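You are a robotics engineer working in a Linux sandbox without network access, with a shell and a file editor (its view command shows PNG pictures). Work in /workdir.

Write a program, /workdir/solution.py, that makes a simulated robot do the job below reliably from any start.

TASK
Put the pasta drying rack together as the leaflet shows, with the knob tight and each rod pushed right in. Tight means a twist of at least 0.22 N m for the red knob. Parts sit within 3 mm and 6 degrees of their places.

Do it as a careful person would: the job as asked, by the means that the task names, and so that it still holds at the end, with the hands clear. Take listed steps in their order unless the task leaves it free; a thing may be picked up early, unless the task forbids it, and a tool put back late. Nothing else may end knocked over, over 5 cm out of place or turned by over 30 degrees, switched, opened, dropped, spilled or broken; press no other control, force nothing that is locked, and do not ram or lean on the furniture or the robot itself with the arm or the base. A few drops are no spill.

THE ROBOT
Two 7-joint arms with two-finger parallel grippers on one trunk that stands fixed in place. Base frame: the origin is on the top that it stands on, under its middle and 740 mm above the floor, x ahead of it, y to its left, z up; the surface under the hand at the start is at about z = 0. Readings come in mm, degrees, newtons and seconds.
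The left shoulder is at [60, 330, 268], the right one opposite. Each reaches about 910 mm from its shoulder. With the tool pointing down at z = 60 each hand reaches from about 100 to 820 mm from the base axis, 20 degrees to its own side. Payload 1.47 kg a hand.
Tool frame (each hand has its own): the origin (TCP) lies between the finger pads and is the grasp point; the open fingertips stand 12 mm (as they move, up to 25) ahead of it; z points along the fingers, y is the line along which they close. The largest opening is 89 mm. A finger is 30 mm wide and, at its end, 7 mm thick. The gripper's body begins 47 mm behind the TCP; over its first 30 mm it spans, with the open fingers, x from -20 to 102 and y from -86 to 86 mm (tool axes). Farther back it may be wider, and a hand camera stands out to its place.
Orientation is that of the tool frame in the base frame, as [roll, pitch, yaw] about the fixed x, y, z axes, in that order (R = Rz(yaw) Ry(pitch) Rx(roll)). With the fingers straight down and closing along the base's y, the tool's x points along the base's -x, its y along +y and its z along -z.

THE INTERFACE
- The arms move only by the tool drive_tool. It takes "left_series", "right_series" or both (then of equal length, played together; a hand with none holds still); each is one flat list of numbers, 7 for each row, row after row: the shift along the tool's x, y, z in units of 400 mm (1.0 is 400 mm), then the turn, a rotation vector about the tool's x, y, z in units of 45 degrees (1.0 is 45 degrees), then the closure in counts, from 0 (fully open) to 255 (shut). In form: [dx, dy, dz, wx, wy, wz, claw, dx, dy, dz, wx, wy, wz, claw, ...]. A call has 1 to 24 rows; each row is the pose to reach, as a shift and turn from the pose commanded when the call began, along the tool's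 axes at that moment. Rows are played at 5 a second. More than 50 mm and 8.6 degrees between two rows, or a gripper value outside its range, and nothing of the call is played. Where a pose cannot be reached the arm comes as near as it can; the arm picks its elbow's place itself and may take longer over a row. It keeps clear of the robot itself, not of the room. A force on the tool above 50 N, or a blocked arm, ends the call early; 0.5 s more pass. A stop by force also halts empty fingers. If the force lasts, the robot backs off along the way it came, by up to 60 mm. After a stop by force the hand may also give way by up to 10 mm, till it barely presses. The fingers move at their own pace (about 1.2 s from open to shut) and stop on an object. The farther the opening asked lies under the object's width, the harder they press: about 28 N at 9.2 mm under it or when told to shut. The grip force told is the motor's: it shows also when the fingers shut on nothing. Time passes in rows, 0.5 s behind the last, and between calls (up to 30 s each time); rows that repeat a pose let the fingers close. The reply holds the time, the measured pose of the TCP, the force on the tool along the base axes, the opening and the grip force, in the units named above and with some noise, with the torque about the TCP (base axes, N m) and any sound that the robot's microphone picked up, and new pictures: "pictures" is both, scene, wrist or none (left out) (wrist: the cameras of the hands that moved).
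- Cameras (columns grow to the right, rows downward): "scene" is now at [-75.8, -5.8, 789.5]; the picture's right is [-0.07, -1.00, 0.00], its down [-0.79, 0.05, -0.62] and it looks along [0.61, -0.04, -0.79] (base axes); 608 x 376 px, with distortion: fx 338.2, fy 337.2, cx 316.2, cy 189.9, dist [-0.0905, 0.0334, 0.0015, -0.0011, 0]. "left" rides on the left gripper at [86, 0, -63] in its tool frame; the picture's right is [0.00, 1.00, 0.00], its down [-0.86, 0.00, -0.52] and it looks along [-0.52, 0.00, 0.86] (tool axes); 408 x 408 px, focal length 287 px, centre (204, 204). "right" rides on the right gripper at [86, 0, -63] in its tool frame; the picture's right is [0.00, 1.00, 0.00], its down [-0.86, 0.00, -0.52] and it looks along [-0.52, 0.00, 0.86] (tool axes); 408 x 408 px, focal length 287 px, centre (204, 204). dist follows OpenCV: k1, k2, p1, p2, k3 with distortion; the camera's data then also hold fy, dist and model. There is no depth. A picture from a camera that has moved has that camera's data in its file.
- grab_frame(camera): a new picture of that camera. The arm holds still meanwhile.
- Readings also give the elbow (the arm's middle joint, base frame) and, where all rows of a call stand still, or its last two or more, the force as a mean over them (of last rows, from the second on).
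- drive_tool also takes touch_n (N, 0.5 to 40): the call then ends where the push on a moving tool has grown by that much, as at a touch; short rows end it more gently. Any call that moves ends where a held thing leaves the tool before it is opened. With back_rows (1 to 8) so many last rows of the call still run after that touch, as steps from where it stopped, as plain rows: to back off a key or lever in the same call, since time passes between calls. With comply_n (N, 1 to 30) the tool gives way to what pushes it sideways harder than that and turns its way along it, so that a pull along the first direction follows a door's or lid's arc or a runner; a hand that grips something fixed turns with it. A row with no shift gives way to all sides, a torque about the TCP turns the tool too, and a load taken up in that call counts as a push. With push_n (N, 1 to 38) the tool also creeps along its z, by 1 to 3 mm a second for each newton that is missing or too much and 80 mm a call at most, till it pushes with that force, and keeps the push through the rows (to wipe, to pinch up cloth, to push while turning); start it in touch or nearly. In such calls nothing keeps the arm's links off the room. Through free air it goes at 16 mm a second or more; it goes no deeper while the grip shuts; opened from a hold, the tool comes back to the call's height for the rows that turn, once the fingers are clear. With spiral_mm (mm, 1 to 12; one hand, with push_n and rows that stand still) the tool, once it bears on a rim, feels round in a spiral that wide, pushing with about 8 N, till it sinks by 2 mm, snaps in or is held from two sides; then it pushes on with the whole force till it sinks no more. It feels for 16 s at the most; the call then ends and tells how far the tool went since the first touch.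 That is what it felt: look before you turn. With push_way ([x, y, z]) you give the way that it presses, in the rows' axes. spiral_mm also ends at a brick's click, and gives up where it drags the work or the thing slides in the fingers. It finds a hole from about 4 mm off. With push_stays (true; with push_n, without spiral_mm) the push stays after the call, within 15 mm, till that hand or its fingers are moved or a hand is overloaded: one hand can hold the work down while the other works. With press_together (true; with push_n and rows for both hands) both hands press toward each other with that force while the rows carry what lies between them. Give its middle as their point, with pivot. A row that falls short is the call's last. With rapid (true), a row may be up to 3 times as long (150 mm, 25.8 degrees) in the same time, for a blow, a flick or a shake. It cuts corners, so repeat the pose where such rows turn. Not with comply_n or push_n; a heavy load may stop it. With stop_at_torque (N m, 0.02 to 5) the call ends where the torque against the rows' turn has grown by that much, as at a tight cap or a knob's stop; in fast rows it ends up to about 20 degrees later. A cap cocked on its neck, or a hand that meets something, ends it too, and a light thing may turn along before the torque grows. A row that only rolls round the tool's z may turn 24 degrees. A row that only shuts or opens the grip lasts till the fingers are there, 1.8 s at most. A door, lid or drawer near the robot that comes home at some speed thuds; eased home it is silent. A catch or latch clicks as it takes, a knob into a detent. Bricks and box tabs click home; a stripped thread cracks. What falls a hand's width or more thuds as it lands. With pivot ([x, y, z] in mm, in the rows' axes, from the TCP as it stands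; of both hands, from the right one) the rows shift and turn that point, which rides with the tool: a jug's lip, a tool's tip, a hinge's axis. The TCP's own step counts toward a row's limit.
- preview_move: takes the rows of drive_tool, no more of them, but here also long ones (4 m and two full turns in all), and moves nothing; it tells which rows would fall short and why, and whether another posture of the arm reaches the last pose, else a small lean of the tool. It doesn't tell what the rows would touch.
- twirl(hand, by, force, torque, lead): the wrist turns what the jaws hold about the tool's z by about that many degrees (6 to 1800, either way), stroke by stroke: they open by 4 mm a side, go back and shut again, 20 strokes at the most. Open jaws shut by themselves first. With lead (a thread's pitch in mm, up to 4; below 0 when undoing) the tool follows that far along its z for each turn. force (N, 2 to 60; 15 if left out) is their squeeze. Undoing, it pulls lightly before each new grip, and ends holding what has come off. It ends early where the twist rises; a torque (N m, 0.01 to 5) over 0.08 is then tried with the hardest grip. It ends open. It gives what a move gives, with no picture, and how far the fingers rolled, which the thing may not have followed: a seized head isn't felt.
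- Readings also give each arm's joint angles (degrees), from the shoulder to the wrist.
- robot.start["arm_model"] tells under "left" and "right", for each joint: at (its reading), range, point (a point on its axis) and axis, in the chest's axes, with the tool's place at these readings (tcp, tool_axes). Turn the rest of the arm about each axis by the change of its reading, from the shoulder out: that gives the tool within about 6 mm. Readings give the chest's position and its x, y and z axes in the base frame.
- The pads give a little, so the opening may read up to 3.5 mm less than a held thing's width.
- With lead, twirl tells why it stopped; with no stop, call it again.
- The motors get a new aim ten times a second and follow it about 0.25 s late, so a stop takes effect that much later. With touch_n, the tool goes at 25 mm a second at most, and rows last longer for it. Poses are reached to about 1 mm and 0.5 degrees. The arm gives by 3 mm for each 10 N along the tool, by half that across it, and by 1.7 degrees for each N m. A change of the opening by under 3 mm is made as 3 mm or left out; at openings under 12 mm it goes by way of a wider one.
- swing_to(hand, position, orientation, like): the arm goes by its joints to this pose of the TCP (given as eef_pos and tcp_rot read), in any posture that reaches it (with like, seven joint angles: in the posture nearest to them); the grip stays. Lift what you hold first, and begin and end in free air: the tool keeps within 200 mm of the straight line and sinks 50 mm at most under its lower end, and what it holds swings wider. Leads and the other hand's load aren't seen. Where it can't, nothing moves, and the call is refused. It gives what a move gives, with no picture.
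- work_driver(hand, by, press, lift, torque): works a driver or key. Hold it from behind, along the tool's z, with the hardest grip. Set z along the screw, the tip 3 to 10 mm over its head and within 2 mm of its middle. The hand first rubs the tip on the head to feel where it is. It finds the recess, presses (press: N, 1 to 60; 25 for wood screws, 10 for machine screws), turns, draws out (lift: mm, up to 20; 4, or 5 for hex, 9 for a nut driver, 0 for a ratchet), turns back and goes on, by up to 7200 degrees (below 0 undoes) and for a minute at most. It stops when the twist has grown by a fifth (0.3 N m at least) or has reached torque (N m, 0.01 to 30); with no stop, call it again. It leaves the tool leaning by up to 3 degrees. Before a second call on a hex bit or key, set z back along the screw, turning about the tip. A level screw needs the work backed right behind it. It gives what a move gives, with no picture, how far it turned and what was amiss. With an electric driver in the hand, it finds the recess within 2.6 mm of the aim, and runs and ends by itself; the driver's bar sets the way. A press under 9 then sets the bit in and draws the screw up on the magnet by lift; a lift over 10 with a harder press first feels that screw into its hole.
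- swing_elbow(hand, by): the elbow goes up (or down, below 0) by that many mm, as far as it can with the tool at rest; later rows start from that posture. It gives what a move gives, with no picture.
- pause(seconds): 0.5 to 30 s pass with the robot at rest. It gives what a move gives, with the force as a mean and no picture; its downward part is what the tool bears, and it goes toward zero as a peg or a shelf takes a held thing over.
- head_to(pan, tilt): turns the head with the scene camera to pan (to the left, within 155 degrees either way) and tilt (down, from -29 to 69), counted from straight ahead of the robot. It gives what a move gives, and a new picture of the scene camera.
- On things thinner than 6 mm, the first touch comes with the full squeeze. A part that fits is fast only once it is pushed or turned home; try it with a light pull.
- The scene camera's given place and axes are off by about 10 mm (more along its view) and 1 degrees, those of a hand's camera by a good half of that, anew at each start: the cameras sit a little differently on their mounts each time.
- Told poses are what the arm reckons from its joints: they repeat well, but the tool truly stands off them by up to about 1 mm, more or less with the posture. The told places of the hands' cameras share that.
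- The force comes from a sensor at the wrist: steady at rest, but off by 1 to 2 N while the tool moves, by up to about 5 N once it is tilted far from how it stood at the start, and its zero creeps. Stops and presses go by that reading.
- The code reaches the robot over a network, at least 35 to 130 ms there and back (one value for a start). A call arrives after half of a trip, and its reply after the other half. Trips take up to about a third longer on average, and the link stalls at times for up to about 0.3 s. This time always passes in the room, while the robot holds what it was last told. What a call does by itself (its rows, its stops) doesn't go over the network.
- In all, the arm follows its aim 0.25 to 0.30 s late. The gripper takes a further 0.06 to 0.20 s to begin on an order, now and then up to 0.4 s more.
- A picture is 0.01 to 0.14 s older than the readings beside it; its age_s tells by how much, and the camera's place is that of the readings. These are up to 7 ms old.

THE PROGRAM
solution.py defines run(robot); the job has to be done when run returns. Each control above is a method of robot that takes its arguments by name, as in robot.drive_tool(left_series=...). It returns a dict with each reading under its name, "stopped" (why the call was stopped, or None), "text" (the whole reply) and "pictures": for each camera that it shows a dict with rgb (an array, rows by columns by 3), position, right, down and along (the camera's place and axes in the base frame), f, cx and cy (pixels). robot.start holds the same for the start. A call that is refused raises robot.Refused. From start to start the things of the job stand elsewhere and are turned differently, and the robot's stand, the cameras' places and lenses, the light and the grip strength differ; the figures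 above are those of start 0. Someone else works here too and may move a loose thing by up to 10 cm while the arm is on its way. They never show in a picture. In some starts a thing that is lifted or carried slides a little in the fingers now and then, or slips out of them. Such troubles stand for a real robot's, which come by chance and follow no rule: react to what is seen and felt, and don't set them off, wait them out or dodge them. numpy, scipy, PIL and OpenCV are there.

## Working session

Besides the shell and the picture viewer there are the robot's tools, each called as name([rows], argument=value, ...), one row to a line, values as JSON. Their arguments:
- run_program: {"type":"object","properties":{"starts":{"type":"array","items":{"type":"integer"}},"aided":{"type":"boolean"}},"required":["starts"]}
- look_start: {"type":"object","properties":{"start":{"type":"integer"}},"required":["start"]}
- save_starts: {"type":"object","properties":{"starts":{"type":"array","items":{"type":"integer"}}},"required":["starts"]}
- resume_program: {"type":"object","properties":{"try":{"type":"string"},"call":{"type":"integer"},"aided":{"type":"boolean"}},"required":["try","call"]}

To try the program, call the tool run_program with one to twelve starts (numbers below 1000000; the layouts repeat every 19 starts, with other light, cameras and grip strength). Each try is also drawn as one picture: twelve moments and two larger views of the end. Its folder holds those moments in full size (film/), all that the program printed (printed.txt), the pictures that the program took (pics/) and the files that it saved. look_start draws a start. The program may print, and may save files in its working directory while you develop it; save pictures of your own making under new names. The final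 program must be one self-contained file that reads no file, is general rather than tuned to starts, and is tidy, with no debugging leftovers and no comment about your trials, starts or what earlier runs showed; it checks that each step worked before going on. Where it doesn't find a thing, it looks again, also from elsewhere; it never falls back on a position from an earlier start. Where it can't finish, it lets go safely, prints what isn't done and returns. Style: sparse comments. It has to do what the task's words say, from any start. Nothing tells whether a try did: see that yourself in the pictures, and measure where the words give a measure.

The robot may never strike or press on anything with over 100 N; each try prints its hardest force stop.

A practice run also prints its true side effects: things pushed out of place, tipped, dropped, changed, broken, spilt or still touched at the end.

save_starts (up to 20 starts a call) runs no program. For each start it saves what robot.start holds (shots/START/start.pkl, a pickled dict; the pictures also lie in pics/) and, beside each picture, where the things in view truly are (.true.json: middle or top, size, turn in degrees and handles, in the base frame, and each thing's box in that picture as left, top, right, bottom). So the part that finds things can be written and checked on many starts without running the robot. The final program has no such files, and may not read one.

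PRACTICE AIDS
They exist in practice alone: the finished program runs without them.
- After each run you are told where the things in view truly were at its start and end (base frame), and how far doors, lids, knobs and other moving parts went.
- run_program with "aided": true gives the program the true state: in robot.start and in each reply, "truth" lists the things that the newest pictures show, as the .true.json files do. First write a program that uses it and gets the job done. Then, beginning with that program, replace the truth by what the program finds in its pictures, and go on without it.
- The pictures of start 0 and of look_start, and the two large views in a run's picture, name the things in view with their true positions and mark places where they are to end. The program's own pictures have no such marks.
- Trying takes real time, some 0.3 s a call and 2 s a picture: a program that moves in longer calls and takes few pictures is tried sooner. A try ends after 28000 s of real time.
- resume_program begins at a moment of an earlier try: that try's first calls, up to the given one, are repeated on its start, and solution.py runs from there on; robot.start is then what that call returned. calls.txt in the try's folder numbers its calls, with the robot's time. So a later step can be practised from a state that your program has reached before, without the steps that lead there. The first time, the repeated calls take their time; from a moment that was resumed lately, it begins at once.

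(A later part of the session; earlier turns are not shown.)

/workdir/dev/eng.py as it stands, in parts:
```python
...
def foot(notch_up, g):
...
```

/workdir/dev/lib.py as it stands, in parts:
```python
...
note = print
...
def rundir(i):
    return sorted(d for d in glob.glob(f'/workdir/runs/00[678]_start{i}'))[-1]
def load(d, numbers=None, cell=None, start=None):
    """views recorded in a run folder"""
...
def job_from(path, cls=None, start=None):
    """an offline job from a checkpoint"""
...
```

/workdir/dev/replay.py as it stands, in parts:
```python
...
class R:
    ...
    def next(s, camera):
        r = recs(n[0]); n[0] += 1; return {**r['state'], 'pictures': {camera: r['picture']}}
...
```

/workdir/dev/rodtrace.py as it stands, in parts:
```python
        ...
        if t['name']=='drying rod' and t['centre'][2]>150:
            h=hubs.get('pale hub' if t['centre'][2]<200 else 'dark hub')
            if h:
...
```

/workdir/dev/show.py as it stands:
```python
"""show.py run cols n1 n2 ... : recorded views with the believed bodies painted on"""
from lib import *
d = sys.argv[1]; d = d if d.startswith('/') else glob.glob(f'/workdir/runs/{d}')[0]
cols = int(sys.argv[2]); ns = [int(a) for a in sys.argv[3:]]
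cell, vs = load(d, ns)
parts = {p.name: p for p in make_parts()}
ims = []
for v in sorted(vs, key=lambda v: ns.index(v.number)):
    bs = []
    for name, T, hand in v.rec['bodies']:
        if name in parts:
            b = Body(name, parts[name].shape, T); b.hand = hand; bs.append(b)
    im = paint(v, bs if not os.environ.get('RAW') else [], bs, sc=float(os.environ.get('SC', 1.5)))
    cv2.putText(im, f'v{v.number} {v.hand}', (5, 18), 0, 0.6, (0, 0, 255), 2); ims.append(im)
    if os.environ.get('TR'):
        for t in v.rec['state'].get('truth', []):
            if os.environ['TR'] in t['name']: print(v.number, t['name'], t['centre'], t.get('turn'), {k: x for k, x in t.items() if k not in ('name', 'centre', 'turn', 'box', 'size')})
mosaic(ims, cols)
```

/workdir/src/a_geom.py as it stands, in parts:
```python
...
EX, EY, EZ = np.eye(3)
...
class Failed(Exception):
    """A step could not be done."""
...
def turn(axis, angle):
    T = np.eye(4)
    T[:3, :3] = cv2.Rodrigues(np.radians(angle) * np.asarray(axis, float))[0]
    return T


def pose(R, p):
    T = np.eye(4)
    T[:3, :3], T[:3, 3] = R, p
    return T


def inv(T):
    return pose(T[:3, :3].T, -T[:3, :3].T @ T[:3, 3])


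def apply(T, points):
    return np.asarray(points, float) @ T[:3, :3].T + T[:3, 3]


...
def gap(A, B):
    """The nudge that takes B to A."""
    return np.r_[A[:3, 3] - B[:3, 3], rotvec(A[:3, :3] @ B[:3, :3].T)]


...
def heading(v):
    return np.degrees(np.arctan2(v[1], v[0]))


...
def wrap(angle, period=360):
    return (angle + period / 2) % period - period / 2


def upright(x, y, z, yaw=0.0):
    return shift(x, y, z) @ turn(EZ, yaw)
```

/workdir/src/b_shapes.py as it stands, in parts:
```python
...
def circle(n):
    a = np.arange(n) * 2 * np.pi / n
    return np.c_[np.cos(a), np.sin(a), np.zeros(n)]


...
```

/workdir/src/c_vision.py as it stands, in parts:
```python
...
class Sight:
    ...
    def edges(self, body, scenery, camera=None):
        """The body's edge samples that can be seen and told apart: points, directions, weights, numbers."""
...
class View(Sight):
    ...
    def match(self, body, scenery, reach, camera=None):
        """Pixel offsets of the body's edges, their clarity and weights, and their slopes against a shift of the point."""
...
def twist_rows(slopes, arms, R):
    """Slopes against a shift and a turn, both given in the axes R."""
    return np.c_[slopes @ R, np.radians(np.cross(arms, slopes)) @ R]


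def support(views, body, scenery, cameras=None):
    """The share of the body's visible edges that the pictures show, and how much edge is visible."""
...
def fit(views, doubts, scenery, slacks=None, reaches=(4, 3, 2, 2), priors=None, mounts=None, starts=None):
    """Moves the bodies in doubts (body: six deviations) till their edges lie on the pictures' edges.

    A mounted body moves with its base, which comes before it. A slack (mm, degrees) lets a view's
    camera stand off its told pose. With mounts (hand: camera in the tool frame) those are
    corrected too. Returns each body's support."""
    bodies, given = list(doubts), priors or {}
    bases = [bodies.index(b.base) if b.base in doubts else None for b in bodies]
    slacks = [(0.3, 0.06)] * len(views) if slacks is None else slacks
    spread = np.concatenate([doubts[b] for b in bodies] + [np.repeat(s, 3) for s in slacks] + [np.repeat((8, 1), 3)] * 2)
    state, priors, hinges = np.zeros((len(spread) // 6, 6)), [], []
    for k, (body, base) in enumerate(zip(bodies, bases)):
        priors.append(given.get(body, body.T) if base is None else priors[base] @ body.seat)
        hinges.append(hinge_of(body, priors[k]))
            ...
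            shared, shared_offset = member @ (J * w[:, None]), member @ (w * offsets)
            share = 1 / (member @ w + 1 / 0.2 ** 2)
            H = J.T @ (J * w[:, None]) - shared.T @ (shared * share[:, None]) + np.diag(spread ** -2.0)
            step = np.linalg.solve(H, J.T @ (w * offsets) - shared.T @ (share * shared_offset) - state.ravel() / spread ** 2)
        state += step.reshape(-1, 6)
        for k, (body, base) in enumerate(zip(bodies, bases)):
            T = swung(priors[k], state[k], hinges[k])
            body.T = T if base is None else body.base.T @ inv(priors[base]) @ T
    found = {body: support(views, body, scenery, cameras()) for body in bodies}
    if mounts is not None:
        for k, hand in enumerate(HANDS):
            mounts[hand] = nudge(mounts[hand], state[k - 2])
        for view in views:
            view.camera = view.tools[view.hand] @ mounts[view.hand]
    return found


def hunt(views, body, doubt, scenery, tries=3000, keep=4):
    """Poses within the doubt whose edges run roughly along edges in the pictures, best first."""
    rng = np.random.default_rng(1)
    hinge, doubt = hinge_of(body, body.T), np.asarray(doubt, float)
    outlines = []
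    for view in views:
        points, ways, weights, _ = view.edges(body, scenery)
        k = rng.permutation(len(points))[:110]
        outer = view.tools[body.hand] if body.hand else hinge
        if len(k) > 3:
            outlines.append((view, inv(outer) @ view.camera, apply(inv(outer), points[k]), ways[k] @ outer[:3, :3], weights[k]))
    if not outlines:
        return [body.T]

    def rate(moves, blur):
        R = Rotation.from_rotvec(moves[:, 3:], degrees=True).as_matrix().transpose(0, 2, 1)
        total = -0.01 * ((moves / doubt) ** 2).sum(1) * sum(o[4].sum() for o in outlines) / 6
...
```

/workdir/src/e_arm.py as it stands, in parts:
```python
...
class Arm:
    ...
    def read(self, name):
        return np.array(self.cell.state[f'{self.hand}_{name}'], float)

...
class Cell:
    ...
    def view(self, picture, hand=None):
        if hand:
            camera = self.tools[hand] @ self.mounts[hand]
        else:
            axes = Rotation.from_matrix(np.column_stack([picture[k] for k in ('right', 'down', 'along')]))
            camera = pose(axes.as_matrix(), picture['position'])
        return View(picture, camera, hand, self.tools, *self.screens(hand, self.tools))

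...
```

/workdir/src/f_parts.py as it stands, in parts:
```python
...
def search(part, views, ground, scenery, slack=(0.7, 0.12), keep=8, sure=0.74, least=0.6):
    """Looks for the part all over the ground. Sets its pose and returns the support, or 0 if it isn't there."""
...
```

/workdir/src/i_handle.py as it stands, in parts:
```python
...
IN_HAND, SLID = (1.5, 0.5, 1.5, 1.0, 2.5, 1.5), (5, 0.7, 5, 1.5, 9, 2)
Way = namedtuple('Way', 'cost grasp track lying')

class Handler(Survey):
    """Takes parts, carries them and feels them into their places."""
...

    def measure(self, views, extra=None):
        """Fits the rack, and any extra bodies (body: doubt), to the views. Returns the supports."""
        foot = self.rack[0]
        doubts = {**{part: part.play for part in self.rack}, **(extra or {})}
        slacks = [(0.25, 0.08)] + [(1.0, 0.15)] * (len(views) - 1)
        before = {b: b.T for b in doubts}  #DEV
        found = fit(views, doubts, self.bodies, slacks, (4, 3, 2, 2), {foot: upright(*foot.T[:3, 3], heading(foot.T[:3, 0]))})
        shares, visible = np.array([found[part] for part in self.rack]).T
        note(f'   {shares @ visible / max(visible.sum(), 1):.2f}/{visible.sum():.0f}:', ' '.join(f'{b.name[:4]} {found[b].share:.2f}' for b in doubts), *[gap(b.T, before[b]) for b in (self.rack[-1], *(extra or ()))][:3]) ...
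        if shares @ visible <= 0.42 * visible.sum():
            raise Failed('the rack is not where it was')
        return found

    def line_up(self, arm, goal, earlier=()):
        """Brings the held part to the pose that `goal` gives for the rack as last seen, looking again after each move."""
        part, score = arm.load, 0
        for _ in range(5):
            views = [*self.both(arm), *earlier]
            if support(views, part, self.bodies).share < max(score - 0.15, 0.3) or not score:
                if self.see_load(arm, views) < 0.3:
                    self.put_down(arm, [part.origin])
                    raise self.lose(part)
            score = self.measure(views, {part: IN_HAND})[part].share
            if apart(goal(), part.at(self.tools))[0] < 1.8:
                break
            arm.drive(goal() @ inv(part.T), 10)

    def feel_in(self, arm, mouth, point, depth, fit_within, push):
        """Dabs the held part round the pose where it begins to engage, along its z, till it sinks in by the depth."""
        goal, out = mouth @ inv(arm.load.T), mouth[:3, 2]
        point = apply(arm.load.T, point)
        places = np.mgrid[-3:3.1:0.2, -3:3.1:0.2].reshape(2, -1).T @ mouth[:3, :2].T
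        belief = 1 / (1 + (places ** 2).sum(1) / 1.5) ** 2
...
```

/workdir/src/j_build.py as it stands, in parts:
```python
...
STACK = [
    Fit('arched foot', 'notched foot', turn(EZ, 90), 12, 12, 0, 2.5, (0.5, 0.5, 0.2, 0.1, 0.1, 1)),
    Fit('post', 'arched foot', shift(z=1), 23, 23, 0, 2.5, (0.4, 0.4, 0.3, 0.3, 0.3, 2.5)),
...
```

```bash
cd /workdir; mkdir -p bak/ctx8a && cp src/*.py bak/ctx8a/ && python3 - <<'E'
import re
p='src/c_vision.py'; s=open(p).read()
s=s.replace('''def hunt(views, body, doubt, scenery, tries=3000, keep=4):
    """Poses within the doubt whose edges run roughly along edges in the pictures, best first."""''','''def hunt(views, body, doubt, scenery, tries=3000, keep=4, riders=()):
    """Poses within the doubt where the edges of the body and its riders run roughly along the pictures', best first."""''')
s=s.replace('''        points, ways, weights, _ = view.edges(body, scenery)
        k = rng.permutation(len(points))[:110]
''','''        points, ways, weights, _ = map(np.concatenate, zip(*(view.edges(b, scenery) for b in (body, *riders))))
        k = rng.permutation(len(points))[:110 + 25 * len(riders)]
''')
open(p,'w').write(s)
p='src/i_handle.py'; s=open(p).read()
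a=s.index('    def measure(self'); b=s.index('    def line_up(')
s=s[:a]+'''    def measure(self, views, extra=None):
        """Fits the rack, and any extra bodies (body: doubt), to the views. Returns the supports.

        The rack may have slid on the table, and its post may lean in the feet."""
        rack, results = self.rack, []
        doubts = {**{part: part.play for part in rack}, **(extra or {})}
        places, slacks = {body: body.place for body in doubts}, [(0.25, 0.08)] + [(1.0, 0.15)] * (len(views) - 1)
        before = {b: b.T for b in doubts}  #DEV
        starts, corners = [(rack[0], rack[0].T)], apply(rack[-1].T, 36 * circle(4))
        for part, doubt in zip(rack[::2], RACK_DOUBTS):
            T = hunt(views, part, doubt, self.bodies, 800, 1, rack[rack.index(part) + 1:])[0]
            if np.abs(apply(T @ inv(part.T), corners) - corners).max() > 1.5:
                starts.append((part, T))
        for part, T in starts:
            for body, place in places.items():
                body.place = place
            part.T = T
            level = upright(*rack[0].T[:3, 3], heading(rack[0].T[:3, 0]))
            found = fit(views, doubts, self.bodies, slacks, (4, 3, 2, 2), {rack[0]: level})
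            shares, visible = np.array([found[part] for part in rack]).T
            results.append((shares @ visible / max(visible.sum(), 1), found, {body: body.place for body in doubts}))
        score, found, places = max(results, key=lambda result: result[0])
        for body, place in places.items():
            body.place = place
        note(f'   {"/".join(f"{r[0]:.2f}" for r in results)}/{visible.sum():.0f}:', ' '.join(f'{b.name[:4]} {found[b].share:.2f}' for b in doubts), *[gap(b.T, before[b]) for b in (self.rack[-1], *(extra or ()))][:3])  #DEV
        if score <= 0.42:
            raise Failed('the rack is not where it was')
        for part in rack[1:]:
            part.seat = part.seat @ turn(EZ, heading((inv(part.seat) @ part.place)[:3, 0]))
        return found

'''+s[b:]
s=s.replace('''Way = namedtuple''','''RACK_DOUBTS = (3, 3, 0.1, 0.01, 0.01, 1.2), (0.6, 0.6, 0.3, 0.6, 0.6, 2.5)
Way = namedtuple''')
open(p,'w').write(s)
E
cat > dev/t_meas.py <<'E'
"""replays the measure calls of the rod steps: error of the hubs against the truth"""
from lib import *
import lib, re
d='/workdir/runs/'+sys.argv[1]; mode=sys.argv[2]; V=len(sys.argv)>3
if mode=='old':
    src=open('/workdir/bak/ctx8a/i_handle.py').read(); import textwrap
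    exec(textwrap.dedent(src[src.index('    def measure(self'):src.index('    def line_up(')]), vars(lib)); Handler.measure=lib.measure
if not V: lib.note=lambda *a:None
job=job_from(d+'/cp_10.pkl')
for r in job.rods: r.base=r.seat=None
if mode!='old':
    for p in job.rack[3:]: p.seat,p.play=p.place,(0.1,0.1,0.1,0.05,0.05,float(os.environ.get('HY',0.5)))
    job.parts['post'].play=(0.4,0.4,0.3,float(os.environ.get('PL',0.5)),float(os.environ.get('PL',0.5)),float(os.environ.get('PY',1.5)))
L=open(d+'/notes.txt').read().splitlines(); L=L[next(i for i,l in enumerate(L) if '== 10 ' in l):]
last=None; earlier=None; fresh=False; E=[]; t0=time.process_time()
for l in L:
    n=int(re.match(r'\[\d+ v(\d+)\]',l)[1]) if l.startswith('[') else 0
    if ' watch ' in l: fresh=True
    if ' in True' in l or ' in False' in l or 'MISHAP' in l: earlier=None
    if ' team ' in l: one=True
    if 'find notched' in l: job.rack[0].T=[T for nm,T,h in pickle.load(open(f'{d}/v{n+1:03d}.pkl','rb'))['bodies'] if nm=='notched foot'][0]
    if re.search(r'\]    0\.\d\d/',l):
        ns=[n-1] if earlier is not None and n-last==1 else [n-2,n-1]
        _,vs=load(d,ns,job); views=vs+([earlier] if earlier is not None else [])
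        if fresh: earlier=vs[1]; fresh=False
        last=n
        names={nm for nm,T,h in vs[-1].rec['bodies']}
        for nm,T,h in vs[-1].rec['bodies']:
            if nm.startswith('rod'): job.parts[nm].T,job.parts[nm].hand=T,h
        for r in job.rods:
            if (r in job.bodies)!=(r.name in names): (job.bodies.remove if r in job.bodies else job.bodies.append)(r)
        try: job.measure(views); ok=''
        except Failed: ok='FAILED'
        e=[]
        for h in ('pale hub','dark hub'):
            t=[t for v in vs for t in v.rec['state'].get('truth',[]) if t['name']==h]; T=job.parts[h].T
            e+=[*(apply(T,(0,0,19))-t[-1]['centre'])[:2], wrap(heading(T[:3,0])-t[-1]['yaw'],90)] if t else [np.nan]*3
        if V: print(ns, np.array(e), ok)
        if not ok: E.append(e)
E=np.array(E); med=np.nanmedian(E,0)
print(sys.argv[1],mode,len(E),'median',med,'rms',np.sqrt(np.nanmean((E-med)**2,0)),'max',np.nanmax(np.abs(E-med),0),f'{(time.process_time()-t0)/len(E):.2f}s')
E
cd dev; export OMP_NUM_THREADS=1; (python3 t_meas.py 035_start25 old & python3 t_meas.py 035_start25 new v | cut -c1-200 | tail -70; wait)
```

```text
035_start25 old 49 median [-0.46 -0.57 -0.2  -0.28 -0.65 -0.06] rms [0.96 0.67 0.87 0.95 0.74 1.6 ] max [2.66 1.47 2.41 2.79 1.55 7.33] 0.50s
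[122, 123] [ 1.57 -0.05 -1.09  1.83 -0.19 -0.1 ] 
   0.59/0.58/0.68/643: notc 0.79 arch 0.79 post 0.75 pale 0.73 dark 0.72 coll 0.48 wash 0.59 knob 0.43 [-0.13 -0.27  0.12  0.05 -0.02 -0.88]
[124, 125] [ 1.52 -0.19 -1.5   1.74 -0.35 -1.4 ] 
   0.56/0.58/0.68/639: notc 0.79 arch 0.77 post 0.76 pale 0.73 dark 0.72 coll 0.52 wash 0.61 knob 0.41 [ 0.19  0.02 -0.03 -0.04  0.02  0.95]
[126, 127] [ 1.64 -0.29 -0.64  1.91 -0.43 -0.21] 
   0.26/0.68/0.33/479: notc 0.80 arch 0.77 post 0.73 pale 0.72 dark 0.64 coll 0.55 wash 0.52 knob 0.51 [-9.    6.2   0.58 -0.02 -0.24  1.31]
[128, 129] [-1.12 -0.1  -0.11 -0.99 -0.25  0.01] 
   0.71/0.71/903: notc 0.78 arch 0.79 post 0.68 pale 0.69 dark 0.74 coll 0.51 wash 0.70 knob 0.53 [-1.01 -0.47 -0.76  0.05 -0.18 -0.45]
[130, 131] [-0.79 -1.47 -0.5  -1.   -1.61 -0.57] 
   0.73/907: notc 0.85 arch 0.83 post 0.75 pale 0.75 dark 0.69 coll 0.60 wash 0.68 knob 0.54 [ 0.98  0.57 -0.09 -0.2   0.15  0.34]
[134, 135] [-0.71 -1.67 -0.07 -0.89 -1.81 -0.18] 
   0.67/0.68/407: notc 0.84 arch 0.85 post 0.33 pale 0.71 dark 0.70 coll 0.45 wash 0.75 knob 0.42 [-0.43  0.24 -0.13  0.16  0.24 -1.45]
[138, 139] [-1.47 -1.22 -1.45 -1.31 -1.53 -1.93] 
   0.64/576: notc 0.49 arch 0.05 post 0.50 pale 0.75 dark 0.69 coll 0.57 wash 0.69 knob 0.45 [ 0.95  0.12  0.03 -0.26  0.22 -0.22]
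[140] [-0.86 -1.42 -1.49 -0.57 -1.47 -2.32] 
   0.67/695: notc 0.84 arch 0.86 post 0.33 pale 0.75 dark 0.67 coll 0.58 wash 0.65 knob 0.49 [-0.55 -0.02  0.09  0.18 -0.14  1.95]
[141, 142] [-0.31 -0.28  0.31 -0.17 -0.53 -0.01] 
   0.68/0.67/710: notc 0.84 arch 0.81 post 0.47 pale 0.74 dark 0.67 coll 0.58 wash 0.65 knob 0.50 [ 0.49  0.19 -0.   -0.01  0.04  0.18]
[143, 144] [ 0.14 -0.09  0.45  0.31 -0.32  0.16] 
   0.69/0.69/0.69/566: notc 0.84 arch 0.80 post 0.65 pale 0.78 dark 0.67 coll 0.54 wash 0.62 knob 0.44 [-1.03 -1.14  0.26  0.1  -0.22 -0.39]
[145, 146] [-1.57 -1.23 -0.05 -0.59 -0.57 -0.24] 
   0.58/0.76/0.76/295: notc 0.69 arch 0.80 post 0.75 pale 0.00 dark 0.83 coll 0.00 wash 0.30 knob 0.77 [ 2.42  2.58  0.23 -0.06  0.38  0.42]
[149, 150] [0.36 0.38 0.34 0.73 1.07 0.14] 
   0.68/0.69/0.69/435: notc 0.61 arch 0.76 post 0.24 pale 0.76 dark 0.76 coll 0.48 wash 0.57 knob 0.62 [-0.97 -1.71 -0.41 -0.27  0.   -0.28]
[151] [-0.62 -1.74 -0.36 -0.3  -0.7  -0.12] 
   0.70/0.58/572: notc 0.68 arch 0.81 post 0.82 pale 0.70 dark 0.71 coll 0.49 wash 0.52 knob 0.63 [ 0.11  0.97  0.53  0.22 -0.09  0.8 ]
[152, 153] [0.63 0.51 0.47 0.85 0.29 0.7 ] 
   0.65/0.58/568: notc 0.68 arch 0.80 post 0.74 pale 0.67 dark 0.61 coll 0.53 wash 0.46 knob 0.62 [-0.09  0.21  0.13  0.    0.02  4.28]
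[154, 155] [0.4  0.65 4.52 0.78 0.52 5.55] 
   0.67/0.65/563: notc 0.69 arch 0.79 post 0.76 pale 0.66 dark 0.64 coll 0.52 wash 0.49 knob 0.63 [-0.13 -0.03 -0.02  0.04 -0.04  2.82]
[156, 157] [0.35 0.67 7.34 0.65 0.47 8.51] 
   0.28/0.36/0.38/517: notc 0.66 arch 0.81 post 0.53 pale 0.18 dark 0.22 coll 0.08 wash 0.30 knob 0.24 [-6.44  6.75  0.39 -0.69 -1.27 -0.67]
[158, 159] [ 0.66 -3.37  6.61  2.85 -4.98  8.88] FAILED
   0.69/0.69/0.69/895: notc 0.82 arch 0.79 post 0.66 pale 0.70 dark 0.63 coll 0.49 wash 0.68 knob 0.54 [ 4.72 -4.57 -0.75  0.67  0.8  -5.65]
[160, 161] [-0.6  -1.13 -0.05 -0.8  -1.24  1.51] 
   0.69/0.76/424: notc 0.84 arch 0.80 post 0.76 pale 0.40 dark 0.65 coll 0.00 wash 0.39 knob 0.68 [ 2.03  0.49  0.19 -0.09  0.63  0.92]
[164, 165] [ 0.48 -0.79  0.84  0.93 -0.86  2.42] 
   0.68/0.68/495: notc 0.73 arch 0.78 post 0.71 pale 0.65 dark 0.73 coll 0.00 wash 0.60 knob 0.56 [-1.81 -0.11 -0.29 -0.02 -0.17 -2.3 ]
[166] [-1.12 -0.91 -1.54 -0.96 -0.93 -0.09] 
   0.72/0.71/738: notc 0.82 arch 0.75 post 0.76 pale 0.63 dark 0.75 coll 0.00 wash 0.67 knob 0.49 [ 0.66 -0.13  0.12  0.02 -0.13 -0.23]
[167, 168] [ 0.81 -1.   -0.69  0.8  -1.03 -0.37] 
   0.73/0.67/730: notc 0.81 arch 0.78 post 0.78 pale 0.66 dark 0.74 coll 0.00 wash 0.68 knob 0.51 [ 0.19 -0.11 -0.05 -0.    0.    0.44]
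[169, 170] [ 0.98 -1.11 -0.05  0.99 -1.16 -0.13] 
   0.71/0.71/0.71/636: notc 0.81 arch 0.80 post 0.75 pale 0.69 dark 0.74 coll 0.27 wash 0.69 knob 0.36 [-1.13 -0.43 -0.65  0.16 -0.39 -0.38]
[171, 172] [-0.52 -0.37 -0.6  -0.85 -0.55 -0.46] 
   0.68/0.69/525: notc 0.73 arch 0.81 post 0.86 pale 0.64 dark 0.63 coll 0.52 wash 0.63 knob 0.44 [ 1.41  1.22  0.44 -0.17  0.57  0.3 ]
[175, 176] [-0.01 -0.38 -0.23  0.36 -0.45 -0.23] 
   0.70/0.70/0.70/587: notc 0.59 arch 0.80 post 0.83 pale 0.71 dark 0.73 coll 0.53 wash 0.67 knob 0.57 [-1.8   0.08 -0.85  0.04 -0.01 -0.53]
[177] [-1.79 -0.18 -0.66 -1.51 -0.24 -0.86] 
   0.70/829: notc 0.74 arch 0.82 post 0.84 pale 0.66 dark 0.70 coll 0.52 wash 0.69 knob 0.46 [ 0.24  0.45  0.37 -0.16 -0.28  0.27]
[178, 179] [-0.11  0.02 -1.17 -0.22  0.08 -0.74] 
   0.70/834: notc 0.77 arch 0.81 post 0.82 pale 0.67 dark 0.70 coll 0.51 wash 0.68 knob 0.43 [ 0.46 -0.35 -0.03  0.05 -0.01  0.1 ]
[180, 181] [ 0.36 -0.28 -0.17  0.25 -0.25 -0.5 ] 
   0.72/0.72/0.72/640: notc 0.76 arch 0.77 post 0.77 pale 0.73 dark 0.77 coll 0.32 wash 0.77 knob 0.37 [-2.45  0.04  0.63 -0.   -0.61 -0.48]
[182, 183] [-1.28 -0.17 -0.75 -0.91 -0.12 -1.06] 
   0.70/0.70/873: notc 0.82 arch 0.79 post 0.78 pale 0.70 dark 0.67 coll 0.53 wash 0.67 knob 0.48 [ 1.78 -1.33 -0.31  0.22  0.45 -0.12]
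[184, 185] [-1.15 -1.23 -0.63 -0.27 -1.4  -1.53] 
   0.71/899: notc 0.84 arch 0.79 post 0.76 pale 0.72 dark 0.66 coll 0.49 wash 0.67 knob 0.53 [ 0.14 -0.25  0.02  0.02 -0.03  0.2 ]
[186, 187] [-0.95 -1.48  0.04 -0.1  -1.65 -1.89] 
   0.73/0.73/934: notc 0.76 arch 0.78 post 0.83 pale 0.72 dark 0.76 coll 0.65 wash 0.70 knob 0.51 [ 0.19 -0.03 -0.09 -0.01  0.07  0.44]
[190, 191] [-0.92 -1.51  0.32  0.06 -1.77 -1.36] 
   0.73/983: notc 0.74 arch 0.79 post 0.83 pale 0.71 dark 0.75 coll 0.60 wash 0.73 knob 0.53 [-0.52  0.3  -0.   -0.06 -0.07  0.18]
[192, 193] [-1.3  -1.28  0.33 -0.36 -1.45 -1.03] 
   0.73/967: notc 0.80 arch 0.80 post 0.81 pale 0.74 dark 0.67 coll 0.52 wash 0.74 knob 0.56 [ 0.14 -0.1   0.17  0.01 -0.03 -0.05]
[194, 195] [-1.11 -1.34  0.21 -0.23 -1.53 -1.02] 
   0.72/0.72/721: notc 0.86 arch 0.76 post 0.73 pale 0.70 dark 0.67 coll 0.00 wash 0.63 knob 0.62 [ 0.22  0.7  -0.45 -0.02  0.08  0.22]
[196, 197] [-0.96 -0.7   0.37 -0.03 -0.86 -0.64] 
   0.71/1005: notc 0.78 arch 0.78 post 0.70 pale 0.75 dark 0.74 coll 0.53 wash 0.64 knob 0.49 [-0.2  -0.31  0.16 -0.04  0.02  0.16]
[198, 199] [-1.29 -1.08  0.38 -0.35 -1.18 -0.35] 
035_start25 new 51 median [-0.6  -0.42 -0.23 -0.14 -0.55 -0.24] rms [1.05 0.71 1.43 0.96 0.73 1.72] max [2.78 1.37 7.57 2.69 1.61 8.75] 1.77s
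```

```bash
cd /workdir/dev; SC=1.3 python3 show.py 035_start25 3 150 152 153 154 156 157
```

```text
(no output)
```

View /tmp/s.png

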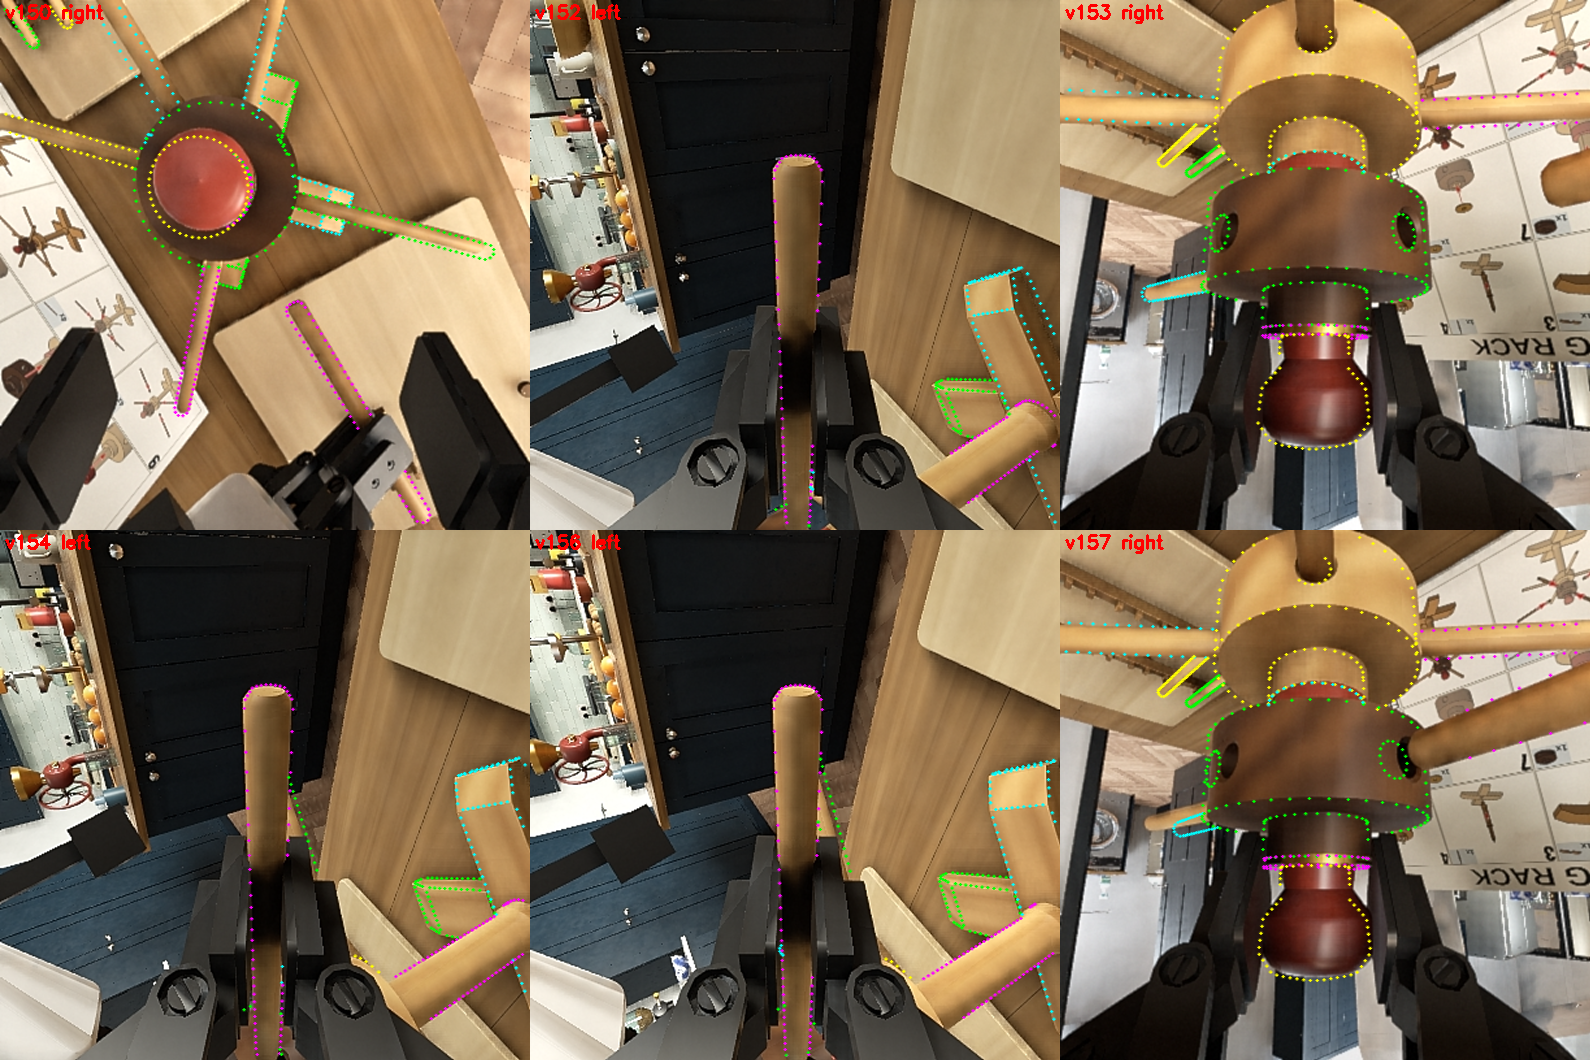

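```bash
cd /workdir/dev; cat > t_dbg.py <<'E'
from lib import *
import lib
d='/workdir/runs/035_start25'
job=job_from(d+'/cp_15.pkl')
_,vs=load(d,[150,154,155],job); views=[vs[1],vs[2],vs[0]]
def reset():
    for nm,T,h in vs[1].rec['bodies']:
        if nm in job.parts: job.parts[nm].hand=h
    for p in job.parts.values():
        for nm,T,h in vs[1].rec['bodies']:
            if nm==p.name: p.T=T
hub=job.parts['dark hub']; foot=job.rack[0]
for name,vv in (('all',views),('no watch',views[:2]),('aide',views[1:2]),('aide+watch',views[1:])):
    reset(); h0=heading(hub.T[:3,0]); out=[]
    for reach in (4,3,2,2):
        fit(vv,{p:p.play for p in job.rack},job.bodies,[(0.25,0.08)]+[(1,0.15)]*(len(vv)-1),(reach,),{foot:upright(*foot.T[:3,3],heading(foot.T[:3,0]))})
        out.append(heading(hub.T[:3,0])-h0)
    print(name,np.array(out))
reset()
for v in views:
  for b in job.rack:
    m=v.match(b,job.bodies,4)
    if m is None: continue
    P,off,clear,w,num,sl=m
    J=twist_rows(sl,P-b.T[:3,3],b.T[:3,:3])[:,5]
    for n in np.unique(num):
        k=num==n
        if b in job.rack[2:] and np.abs(J[k]).max()>0.05: print(v.number,b.name,n,k.sum(),'J',J[k][:8],'off',off[k][:8],'w',(clear*w)[k].sum().round(1))
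E
OMP_NUM_THREADS=1 python3 t_dbg.py | cut -c1-220
```

```text
all [1.56 2.48 3.32 3.37]
no watch [2.13 2.83 3.58 4.01]
aide [2.13 4.47 4.64 4.34]
aide+watch [1.42 2.18 2.95 4.36]
154 dark hub 10 2 J [ 0.   -0.42] off [ 1.45 -2.54] w 2.0
155 pale hub 10 3 J [-0.32 -0.16 -0.09] off [ 2.47  0.87 -2.39] w 0.4
155 pale hub 11 9 J [ 1.22  0.64 -0.   -0.64 -1.21 -1.62 -1.71 -1.44] off [-3.25 -3.11 -2.45 -1.34  0.35  2.54 -0.47 -3.78] w 6.5
155 dark hub 10 16 J [0.   0.68 1.25 1.44 1.41 1.26 0.99 0.6 ] off [-3.5  -3.5   2.89 -0.77 -0.54  0.41  4.07 -0.54] w 4.1
155 dark hub 11 16 J [-0.    0.25  0.33  0.37  0.43  0.52  0.65  0.61] off [-3.5   0.45 -2.71 -1.59 -1.77 -2.03 -2.35 -3.5 ] w 9.0
155 knob 3 36 J [ 0.01  0.01  0.01  0.03  0.01 -0.01  0.01  0.  ] off [-3.25 -2.97 -1.35  1.15  2.9   3.01  3.61  1.51] w 30.3
150 knob 3 48 J [ 0.01  0.03  0.05 -0.05 -0.03 -0.01  0.01  0.03] off [-0.91 -2.88 -1.74 -2.85 -3.29 -3.42 -3.22 -3.06] w 47.6
```

```bash
cd /workdir; python3 - <<'E'
p='src/c_vision.py'; s=open(p).read()
s=s.replace('''    A mounted body moves with its base, which comes before it. A slack (mm, degrees) lets a view's
    camera stand off its told pose. With mounts (hand: camera in the tool frame) those are
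    corrected too. Returns each body's support."""''','''    A mounted body moves with its base, which comes before it. A slack (mm, degrees) lets a view's
    camera stand off its told pose; a list of starts for the cameras is left at their fitted poses.
    With mounts (hand: camera in the tool frame) those are corrected too. Returns each body's support."""''')
s=s.replace('''    found = {body: support(views, body, scenery, cameras()) for body in bodies}
''','''    found = {body: support(views, body, scenery, cameras()) for body in bodies}
    if starts:
        starts[:] = cameras()
''')
open(p,'w').write(s)
p='src/i_handle.py'; s=open(p).read()
a=s.index('    def measure(self'); b=s.index('    def line_up(')
s=s[:a]+'''    def measure(self, views, extra=None):
        """Fits the rack, and any extra bodies (body: doubt), to the views. Returns the supports.

        The fit starts once from the told cameras and once from where each view by itself shows the rack."""
        foot, rack, results = self.rack[0], {part: part.play for part in self.rack}, []
        doubts, slacks = {**rack, **(extra or {})}, [(0.25, 0.08)] + [(1.0, 0.15)] * (len(views) - 1)
        before = {b: b.T for b in doubts}  #DEV
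        places, level = {part: part.place for part in rack}, {foot: upright(*foot.T[:3, 3], heading(foot.T[:3, 0]))}
        moves = [foot.T @ inv(hunt([view], foot, RACK_DOUBT, self.bodies, 1500, 1, self.rack[1:])[0]) for view in views]
        for cameras in ([view.camera for view in views], [move @ view.camera for move, view in zip(moves, views)]):
            for part, place in places.items():
                part.place = place
            shares, visible = np.array(list(fit(views, rack, self.bodies, slacks, (4, 3), level, starts=cameras).values())).T
            results.append((shares @ visible / max(visible.sum(), 1), cameras, {part: part.place for part in rack}))
        score, cameras, places = max(results, key=lambda result: result[0])
        for part, place in places.items():
            part.place = place
        found = fit(views, doubts, self.bodies, slacks, (3, 2, 2), level, starts=cameras)
        note(f'   {"/".join(f"{r[0]:.2f}" for r in results)}/{visible.sum():.0f}:', ' '.join(f'{b.name[:4]} {found[b].share:.2f}' for b in doubts), *[gap(b.T, before[b]) for b in (self.rack[-1], *(extra or ()))][:3])  #DEV
        if score <= 0.42:
            raise Failed('the rack is not where it was')
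        for part in self.rack[1:]:
            part.seat = part.seat @ turn(EZ, heading((inv(part.seat) @ part.place)[:3, 0]))
        return found

'''+s[b:]
s=s.replace('''RACK_DOUBTS = (3, 3, 0.1, 0.01, 0.01, 1.2), (0.6, 0.6, 0.3, 0.6, 0.6, 2.5)
''','''RACK_DOUBT = (2.5, 2.5, 0.8, 0.3, 0.3, 2)
''')
open(p,'w').write(s)
E
cd dev; export OMP_NUM_THREADS=1; sed -i "s/if re.search(r'\\\\\]    0\\\\.\\\\d\\\\d\/',l)/&/" t_meas.py; python3 t_meas.py 035_start25 new v | cut -c1-170 | awk 'NR%2==1{a=$0;next}{print $0 "  " substr(a,1,22)} END{print a}' | tail -42
```

```text
[110] [-2.13 -0.83 -1.12 -0.85 -0.9  -0.34]      0.71/0.71/796: notc
[111, 112] [-0.21 -0.88 -1.29 -0.15 -0.84  0.07]      0.71/0.71/912: notc
[113, 114] [-0.13 -1.04 -1.4  -0.1  -0.96  0.06]      0.70/0.70/933: notc
[115, 116] [-1.77 -0.48 -1.36 -0.88 -0.53  0.3 ]      0.71/0.71/549: notc
[119, 120] [ 1.6  -0.47 -1.3   1.91 -0.63  0.22]      0.51/0.69/353: notc
[121] [-1.67  0.02 -1.07 -1.33 -0.15 -0.26]      0.45/0.69/590: notc
[122, 123] [ 1.54 -0.03 -1.65  1.78 -0.17 -1.44]      0.55/0.67/614: notc
[124, 125] [ 1.52 -0.18 -1.4   1.75 -0.34 -1.59]      0.56/0.69/644: notc
[126, 127] [ 1.63 -0.28 -1.39  1.86 -0.44 -1.66]      0.54/0.69/642: notc
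[128, 129] [-0.54 -0.3  -1.61 -0.41 -0.4  -1.75]      0.26/0.66/472: notc
[130, 131] [-0.71 -1.51 -0.67 -0.92 -1.66 -0.88]      0.71/0.71/905: notc
[134, 135] [-0.7  -1.69 -0.1  -0.87 -1.84 -0.36]      0.73/0.73/910: notc
[138, 139] [-1.29 -1.14  0.35 -1.11 -1.41 -0.23]      0.68/0.67/410: notc
[140] [-0.9  -1.43 -0.51 -0.58 -1.41 -0.32]      0.64/0.64/576: notc
[141, 142] [-0.34 -0.3   0.03 -0.21 -0.54  0.23]      0.66/0.66/694: notc
[143, 144] [ 0.12 -0.1   0.13  0.29 -0.33  0.2 ]      0.68/0.67/711: notc
[145, 146] [-1.63 -1.26 -0.67 -0.67 -0.6  -0.55]      0.67/0.67/569: notc
[149, 150] [ 0.17  0.13 -0.12  0.56  0.84  0.01]      0.55/0.76/294: notc
[151] [-0.63 -1.76 -0.46 -0.3  -0.7  -0.04]      0.68/0.69/439: notc
[152, 153] [ 0.62  0.5  -1.06  0.84  0.27 -0.94]      0.69/0.69/570: notc
[154, 155] [ 0.48  0.77 -0.93  0.66  0.54 -0.92]      0.55/0.69/565: notc
[156, 157] [ 0.43  0.74 -1.37  0.6   0.5  -2.3 ]      0.55/0.69/566: notc
[158, 159] [-0.94  0.62 -0.6   0.41  0.47  0.06]      0.27/0.66/561: notc
[160, 161] [-0.49 -1.22 -2.15 -0.62 -1.4  -1.63]      0.47/0.64/900: notc
[164, 165] [ 0.51 -0.74 -1.59  0.96 -0.79 -1.04]      0.68/0.75/421: notc
[166] [-1.12 -0.87 -1.42 -0.95 -0.88 -0.6 ]      0.67/0.67/492: notc
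[167, 168] [ 0.8  -1.   -0.16  0.81 -1.04 -0.37]      0.70/0.71/738: notc
[169, 170] [ 0.98 -1.11 -0.1   0.98 -1.14 -0.31]      0.68/0.72/732: notc
[171, 172] [-0.55 -0.4  -0.39 -0.86 -0.56 -0.46]      0.71/0.71/637: notc
[175, 176] [-0.02 -0.4  -0.18  0.35 -0.48 -0.31]      0.68/0.69/527: notc
[177] [-1.65 -0.17 -0.66 -1.4  -0.24 -0.95]      0.68/0.69/586: notc
[178, 179] [-0.06  0.01 -1.49 -0.18  0.07 -1.13]      0.70/0.70/823: notc
[180, 181] [ 0.31 -0.12 -0.45  0.19 -0.03 -1.17]      0.70/0.70/836: notc
[182, 183] [-1.27 -0.17 -0.7  -0.9  -0.12 -1.2 ]      0.61/0.71/637: notc
[184, 185] [-1.11 -1.28 -0.78 -0.22 -1.45 -1.79]      0.70/0.70/872: notc
[186, 187] [-0.94 -1.5   0.03 -0.09 -1.67 -1.96]      0.71/0.71/901: notc
[190, 191] [-0.93 -1.49  0.34  0.04 -1.74 -1.34]      0.73/0.73/936: notc
[192, 193] [-1.29 -1.26  0.35 -0.36 -1.43 -1.02]      0.73/0.73/985: notc
[194, 195] [-1.1  -1.35  0.16 -0.21 -1.55 -1.16]      0.73/0.73/964: notc
[196, 197] [-0.96 -0.7   0.4  -0.03 -0.86 -0.67]      0.72/0.72/728: notc
[198, 199] [-1.3  -1.09  0.4  -0.35 -1.19 -0.36]      0.71/0.71/1008: not
035_start25 new 52 median [-0.54 -0.43 -0.63 -0.12 -0.55 -0.63] rms [1.03 0.72 0.72 0.93 0.73 0.72] max [2.69 1.37 1.52 2.63 1.43 1.67] 1.88s
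```

```bash
cd /workdir; sed -i 's/found = fit(views, doubts, self.bodies, slacks, (3, 2, 2), level, starts=cameras)/found = fit(views, doubts, self.bodies, slacks, (4, 3, 2), level, starts=cameras)/' src/i_handle.py; cd dev; export OMP_NUM_THREADS=1; for s in 19 20 22 23 27; do (python3 t_meas.py 035_start$s old & python3 t_meas.py 035_start$s new; wait) 2>&1 | cut -c1-220; done
```

```text
035_start19 old 48 median [ 0.06 -0.72 -1.15 -0.01 -0.87  0.04] rms [0.46 0.37 0.89 0.45 0.41 1.2 ] max [1.18 0.83 2.42 1.25 1.24 2.14] 0.48s
035_start19 new 48 median [-0.01 -0.6  -0.93 -0.03 -0.78  0.56] rms [0.52 0.39 0.76 0.49 0.41 0.67] max [1.22 0.96 2.49 1.3  0.93 1.8 ] 1.81s
035_start20 old 55 median [-0.24  0.15  0.07 -0.18  0.23  1.93] rms [0.51 0.39 1.   0.52 0.4  2.93] max [1.33 0.93 2.14 1.34 1.35 6.81] 0.48s
035_start20 new 57 median [-0.28  0.23 -0.34 -0.26  0.29  0.98] rms [0.48 0.45 0.8  0.48 0.45 0.88] max [1.28 1.11 1.93 1.27 1.28 2.06] 1.72s
035_start22 old 42 median [-0.03 -0.07 -0.39  0.06 -0.23 -0.61] rms [0.31 0.39 0.86 0.41 0.47 1.32] max [0.61 0.8  2.39 0.9  1.3  2.17] 0.47s
035_start22 new 42 median [-0.04  0.12  0.28  0.02 -0.03  0.14] rms [0.36 0.41 0.67 0.45 0.5  1.01] max [0.9  0.82 1.37 1.1  1.28 2.13] 1.69s
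035_start23 old 45 median [-0.02  0.25 -0.77  0.08  0.23 -0.2 ] rms [0.38 0.43 0.82 0.36 0.42 0.91] max [1.09 0.95 2.53 0.66 0.97 2.01] 0.47s
035_start23 new 45 median [ 0.01  0.38 -0.7   0.04  0.26 -0.5 ] rms [0.39 0.46 0.63 0.37 0.47 0.73] max [1.09 0.98 1.34 0.76 1.19 1.37] 1.75s
035_start27 old 42 median [ 0.   -0.06 -0.15 -0.04 -0.06  1.02] rms [0.38 0.38 0.65 0.42 0.44 0.73] max [0.77 0.88 1.26 0.9  1.34 1.52] 0.47s
035_start27 new 42 median [-0.01 -0.01 -0.78 -0.19  0.07  0.51] rms [0.38 0.41 0.68 0.44 0.54 0.65] max [0.81 0.99 1.65 1.02 1.64 1.62] 1.83s
```

```bash
cd /workdir; for s in 20 22; do grep -n "== 5 fitting the collar" -A 22 runs/035_start$s/notes.txt | cut -c1-200 | head -24; done; grep -h "dab" runs/035_start*/notes.txt | wc -l
```

```text
66:[169 v55] == 5 fitting the collar t=316 real=614 cpu=87 rss=255
67-[175 v56] take collar: right cost 4.0 w34 tilt 1 seen 0.76 [-0.63 -0.32  0.24 -0.24 -0.32  0.08]
68-[180 v57]  width 33.5 in hand 0.61 0.56 [-0.67 -0.96 -0.21  0.66 -0.74 -0.03]
69-[185 v57]  watch (180, 220, 85, 0) blur 0.20
70-[187 v59]  width 33.5 in hand 0.64 0.60 [ 0.97 -0.29 -0.8   0.08  0.26  1.14]
71-[187 v59]    0.72/448: notc 0.85 arch 0.79 post 0.61 pale 0.74 coll 0.64 [ 0.28 -0.16 -0.49 -0.14 -0.22 -0.04] [ 0.23 -0.09 -0.13  0.06  0.06  0.58]
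72-[190 v61]    0.72/448: notc 0.81 arch 0.80 post 0.64 pale 0.72 coll 0.61 [-0.16  0.2   0.26  0.01  0.08  0.23] [ 0.08 -0.08  0.08  0.1   0.1   0.12]
73-[197 v61]  down True [ 0.73  0.33 50.29  0.29 -0.11  0.05] [-0.3  0.1  0.4]
74-[201 v63]    0.74/383: notc 0.83 arch 0.77 post 0.67 pale 0.75 coll 0.76 [-0.   -0.16  0.18  0.02  0.05  0.29] [ 0.23 -0.33  0.27  0.2  -1.29 -0.36]
75-[201 v63]  off [ -0.14   0.03   0.03  -1.5   -0.26 -90.54]
76-[201 v63] == 6 fitting the dark hub t=361 real=697 cpu=95 rss=255
77-[205 v64] take dark hub: right cost 2.9 w34 tilt 1 seen 0.82 [-0.74  0.65  0.4  -0.19 -0.33  0.38]
78-[210 v65]  width 34.0 in hand 0.69 0.65 [-0.03 -0.35 -0.32 -0.02 -0.11  0.55]
79-[215 v65]  watch (180, 220, 85, 0) blur 0.24
80-[217 v67]  width 34.0 in hand 0.72 0.67 [-0.25 -0.06  0.25  0.    0.01 -0.24]
81-[217 v67]    0.71/427: notc 0.84 arch 0.78 post 0.53 pale 0.74 coll 0.66 dark 0.72 [-0.2  -0.15 -0.46 -0.23  1.12 -0.57] [ 0.18  0.02 -0.35 -0.02 -0.04  0.04]
82-[220 v69]    0.72/406: notc 0.85 arch 0.77 post 0.69 pale 0.72 coll 0.63 dark 0.73 [0.13 0.1  0.13 0.11 0.02 0.57] [-0.04 -0.08  0.07  0.08  0.03 -0.15]
83-[227 v69]  down False [ 0.78 -0.02  0.7   0.13 -0.19 -0.03] [-0.9 -0.2  2.3]
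84-[231 v71]    0.73/308: notc 0.83 arch 0.80 post 0.60 pale 0.70 coll 0.49 dark 0.71 [-0.4  -0.13  0.02 -0.    0.05  0.31] [-0.02  0.13  0.55 -0.07 -0.02 -0.13]
85-[231 v71]  off [  0.07  -0.41   0.39  -0.     0.1  -90.16]
86-[231 v71] == 7 fitting the washer t=410 real=787 cpu=107 rss=255
87-[235 v72] take washer: right cost 3.9 w34 tilt 0 seen 0.80 [-1.33  1.54  0.2   0.18 -0.02 -0.  ]
88-[240 v73]  width 34.0 in hand 0.70 0.65 [-0.32 -0.33 -0.31 -0.01 -0.51 -0.01]
52:[136 v42] == 5 fitting the collar t=254 real=519 cpu=75 rss=257
53-[141 v43] take collar: right cost 4.1 w34 tilt 0 seen 0.83 [ 0.15  0.08 -0.19 -0.19  0.04  0.09]
54-[146 v44]  width 34.0 in hand 0.65 0.60 [-0.45 -0.47  0.16  0.2   0.13  0.05]
55-[152 v44]  watch (250, 340, 70, 0) blur 0.24
56-[154 v46]  width 34.0 in hand 0.62 0.57 [-0.06 -0.15  0.03  0.16  0.22 -0.26]
57-[154 v46]    0.68/593: notc 0.84 arch 0.80 post 0.59 pale 0.66 coll 0.62 [ 0.28  0.25 -0.39  0.2   0.07  0.8 ] [-0.09 -0.06  0.22  0.02 -0.04 -0.09]
58-[157 v48]    0.68/588: notc 0.82 arch 0.80 post 0.58 pale 0.66 coll 0.67 [ 0.08  0.01  0.03 -0.02  0.01  0.44] [-0.12 -0.04  0.04  0.15 -0.19  0.35]
59-[163 v48]  down True [ 0.76  1.13 50.35  0.27  0.03  0.1 ] [-0.5 -0.2 -0.3]
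60-[167 v50]    0.62/520: notc 0.84 arch 0.80 post 0.38 pale 0.66 coll 0.20 [-0.17 -0.19  0.12  0.13 -0.   -0.2 ] [-0.25 -0.11  0.2   0.25 -0.44 -0.01]
61-[167 v50] MISHAP Failed('the collar is not where it should be') | None | lower_on < fit_part < build
62:[167 v50] == 5 fitting the collar t=301 real=606 cpu=84 rss=257
63-[174 v52]    0.68/791: notc 0.80 arch 0.74 post 0.54 pale 0.69 [ 0.09 -0.46  0.02  0.04 -0.28 -0.41]
64-[174 v52] collar on the rack 0.58 [ -0.92  -0.15  48.86 -13.53  -3.18 -17.45]
65-[180 v54] find collar at [484.32  34.5    0.  ] 0.00
66-[185 v56] find collar at [ 609.7  -137.09   -0.12] 0.00
67-[190 v58] find collar at [591.38 162.35  -0.09] 0.00
68-[195 v60] find collar at [ 626.19 -406.59   -0.15] 0.00
69-[199 v62] find collar at [574.89 431.85  -0.06] 0.00
70-[203 v64] find collar at [ 410.07 -149.3    -0.14] 0.00
71-[207 v66] find collar at [391.75 150.14  -0.11] 0.00
72-[212 v68] find collar at [ 426.56 -418.8    -0.18] 0.00
73-[216 v70] find collar at [375.26 419.63  -0.08] 0.00
74-[219 v71] take collar: left cost 2.5 w34 tilt 14 seen 0.47 [ 1.3   0.58 -0.38  0.4   0.11  1.11]
75-[219 v71] MISHAP Failed('the collar is not where it should be') | None | take < lower_on < fit_part < build
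109
```

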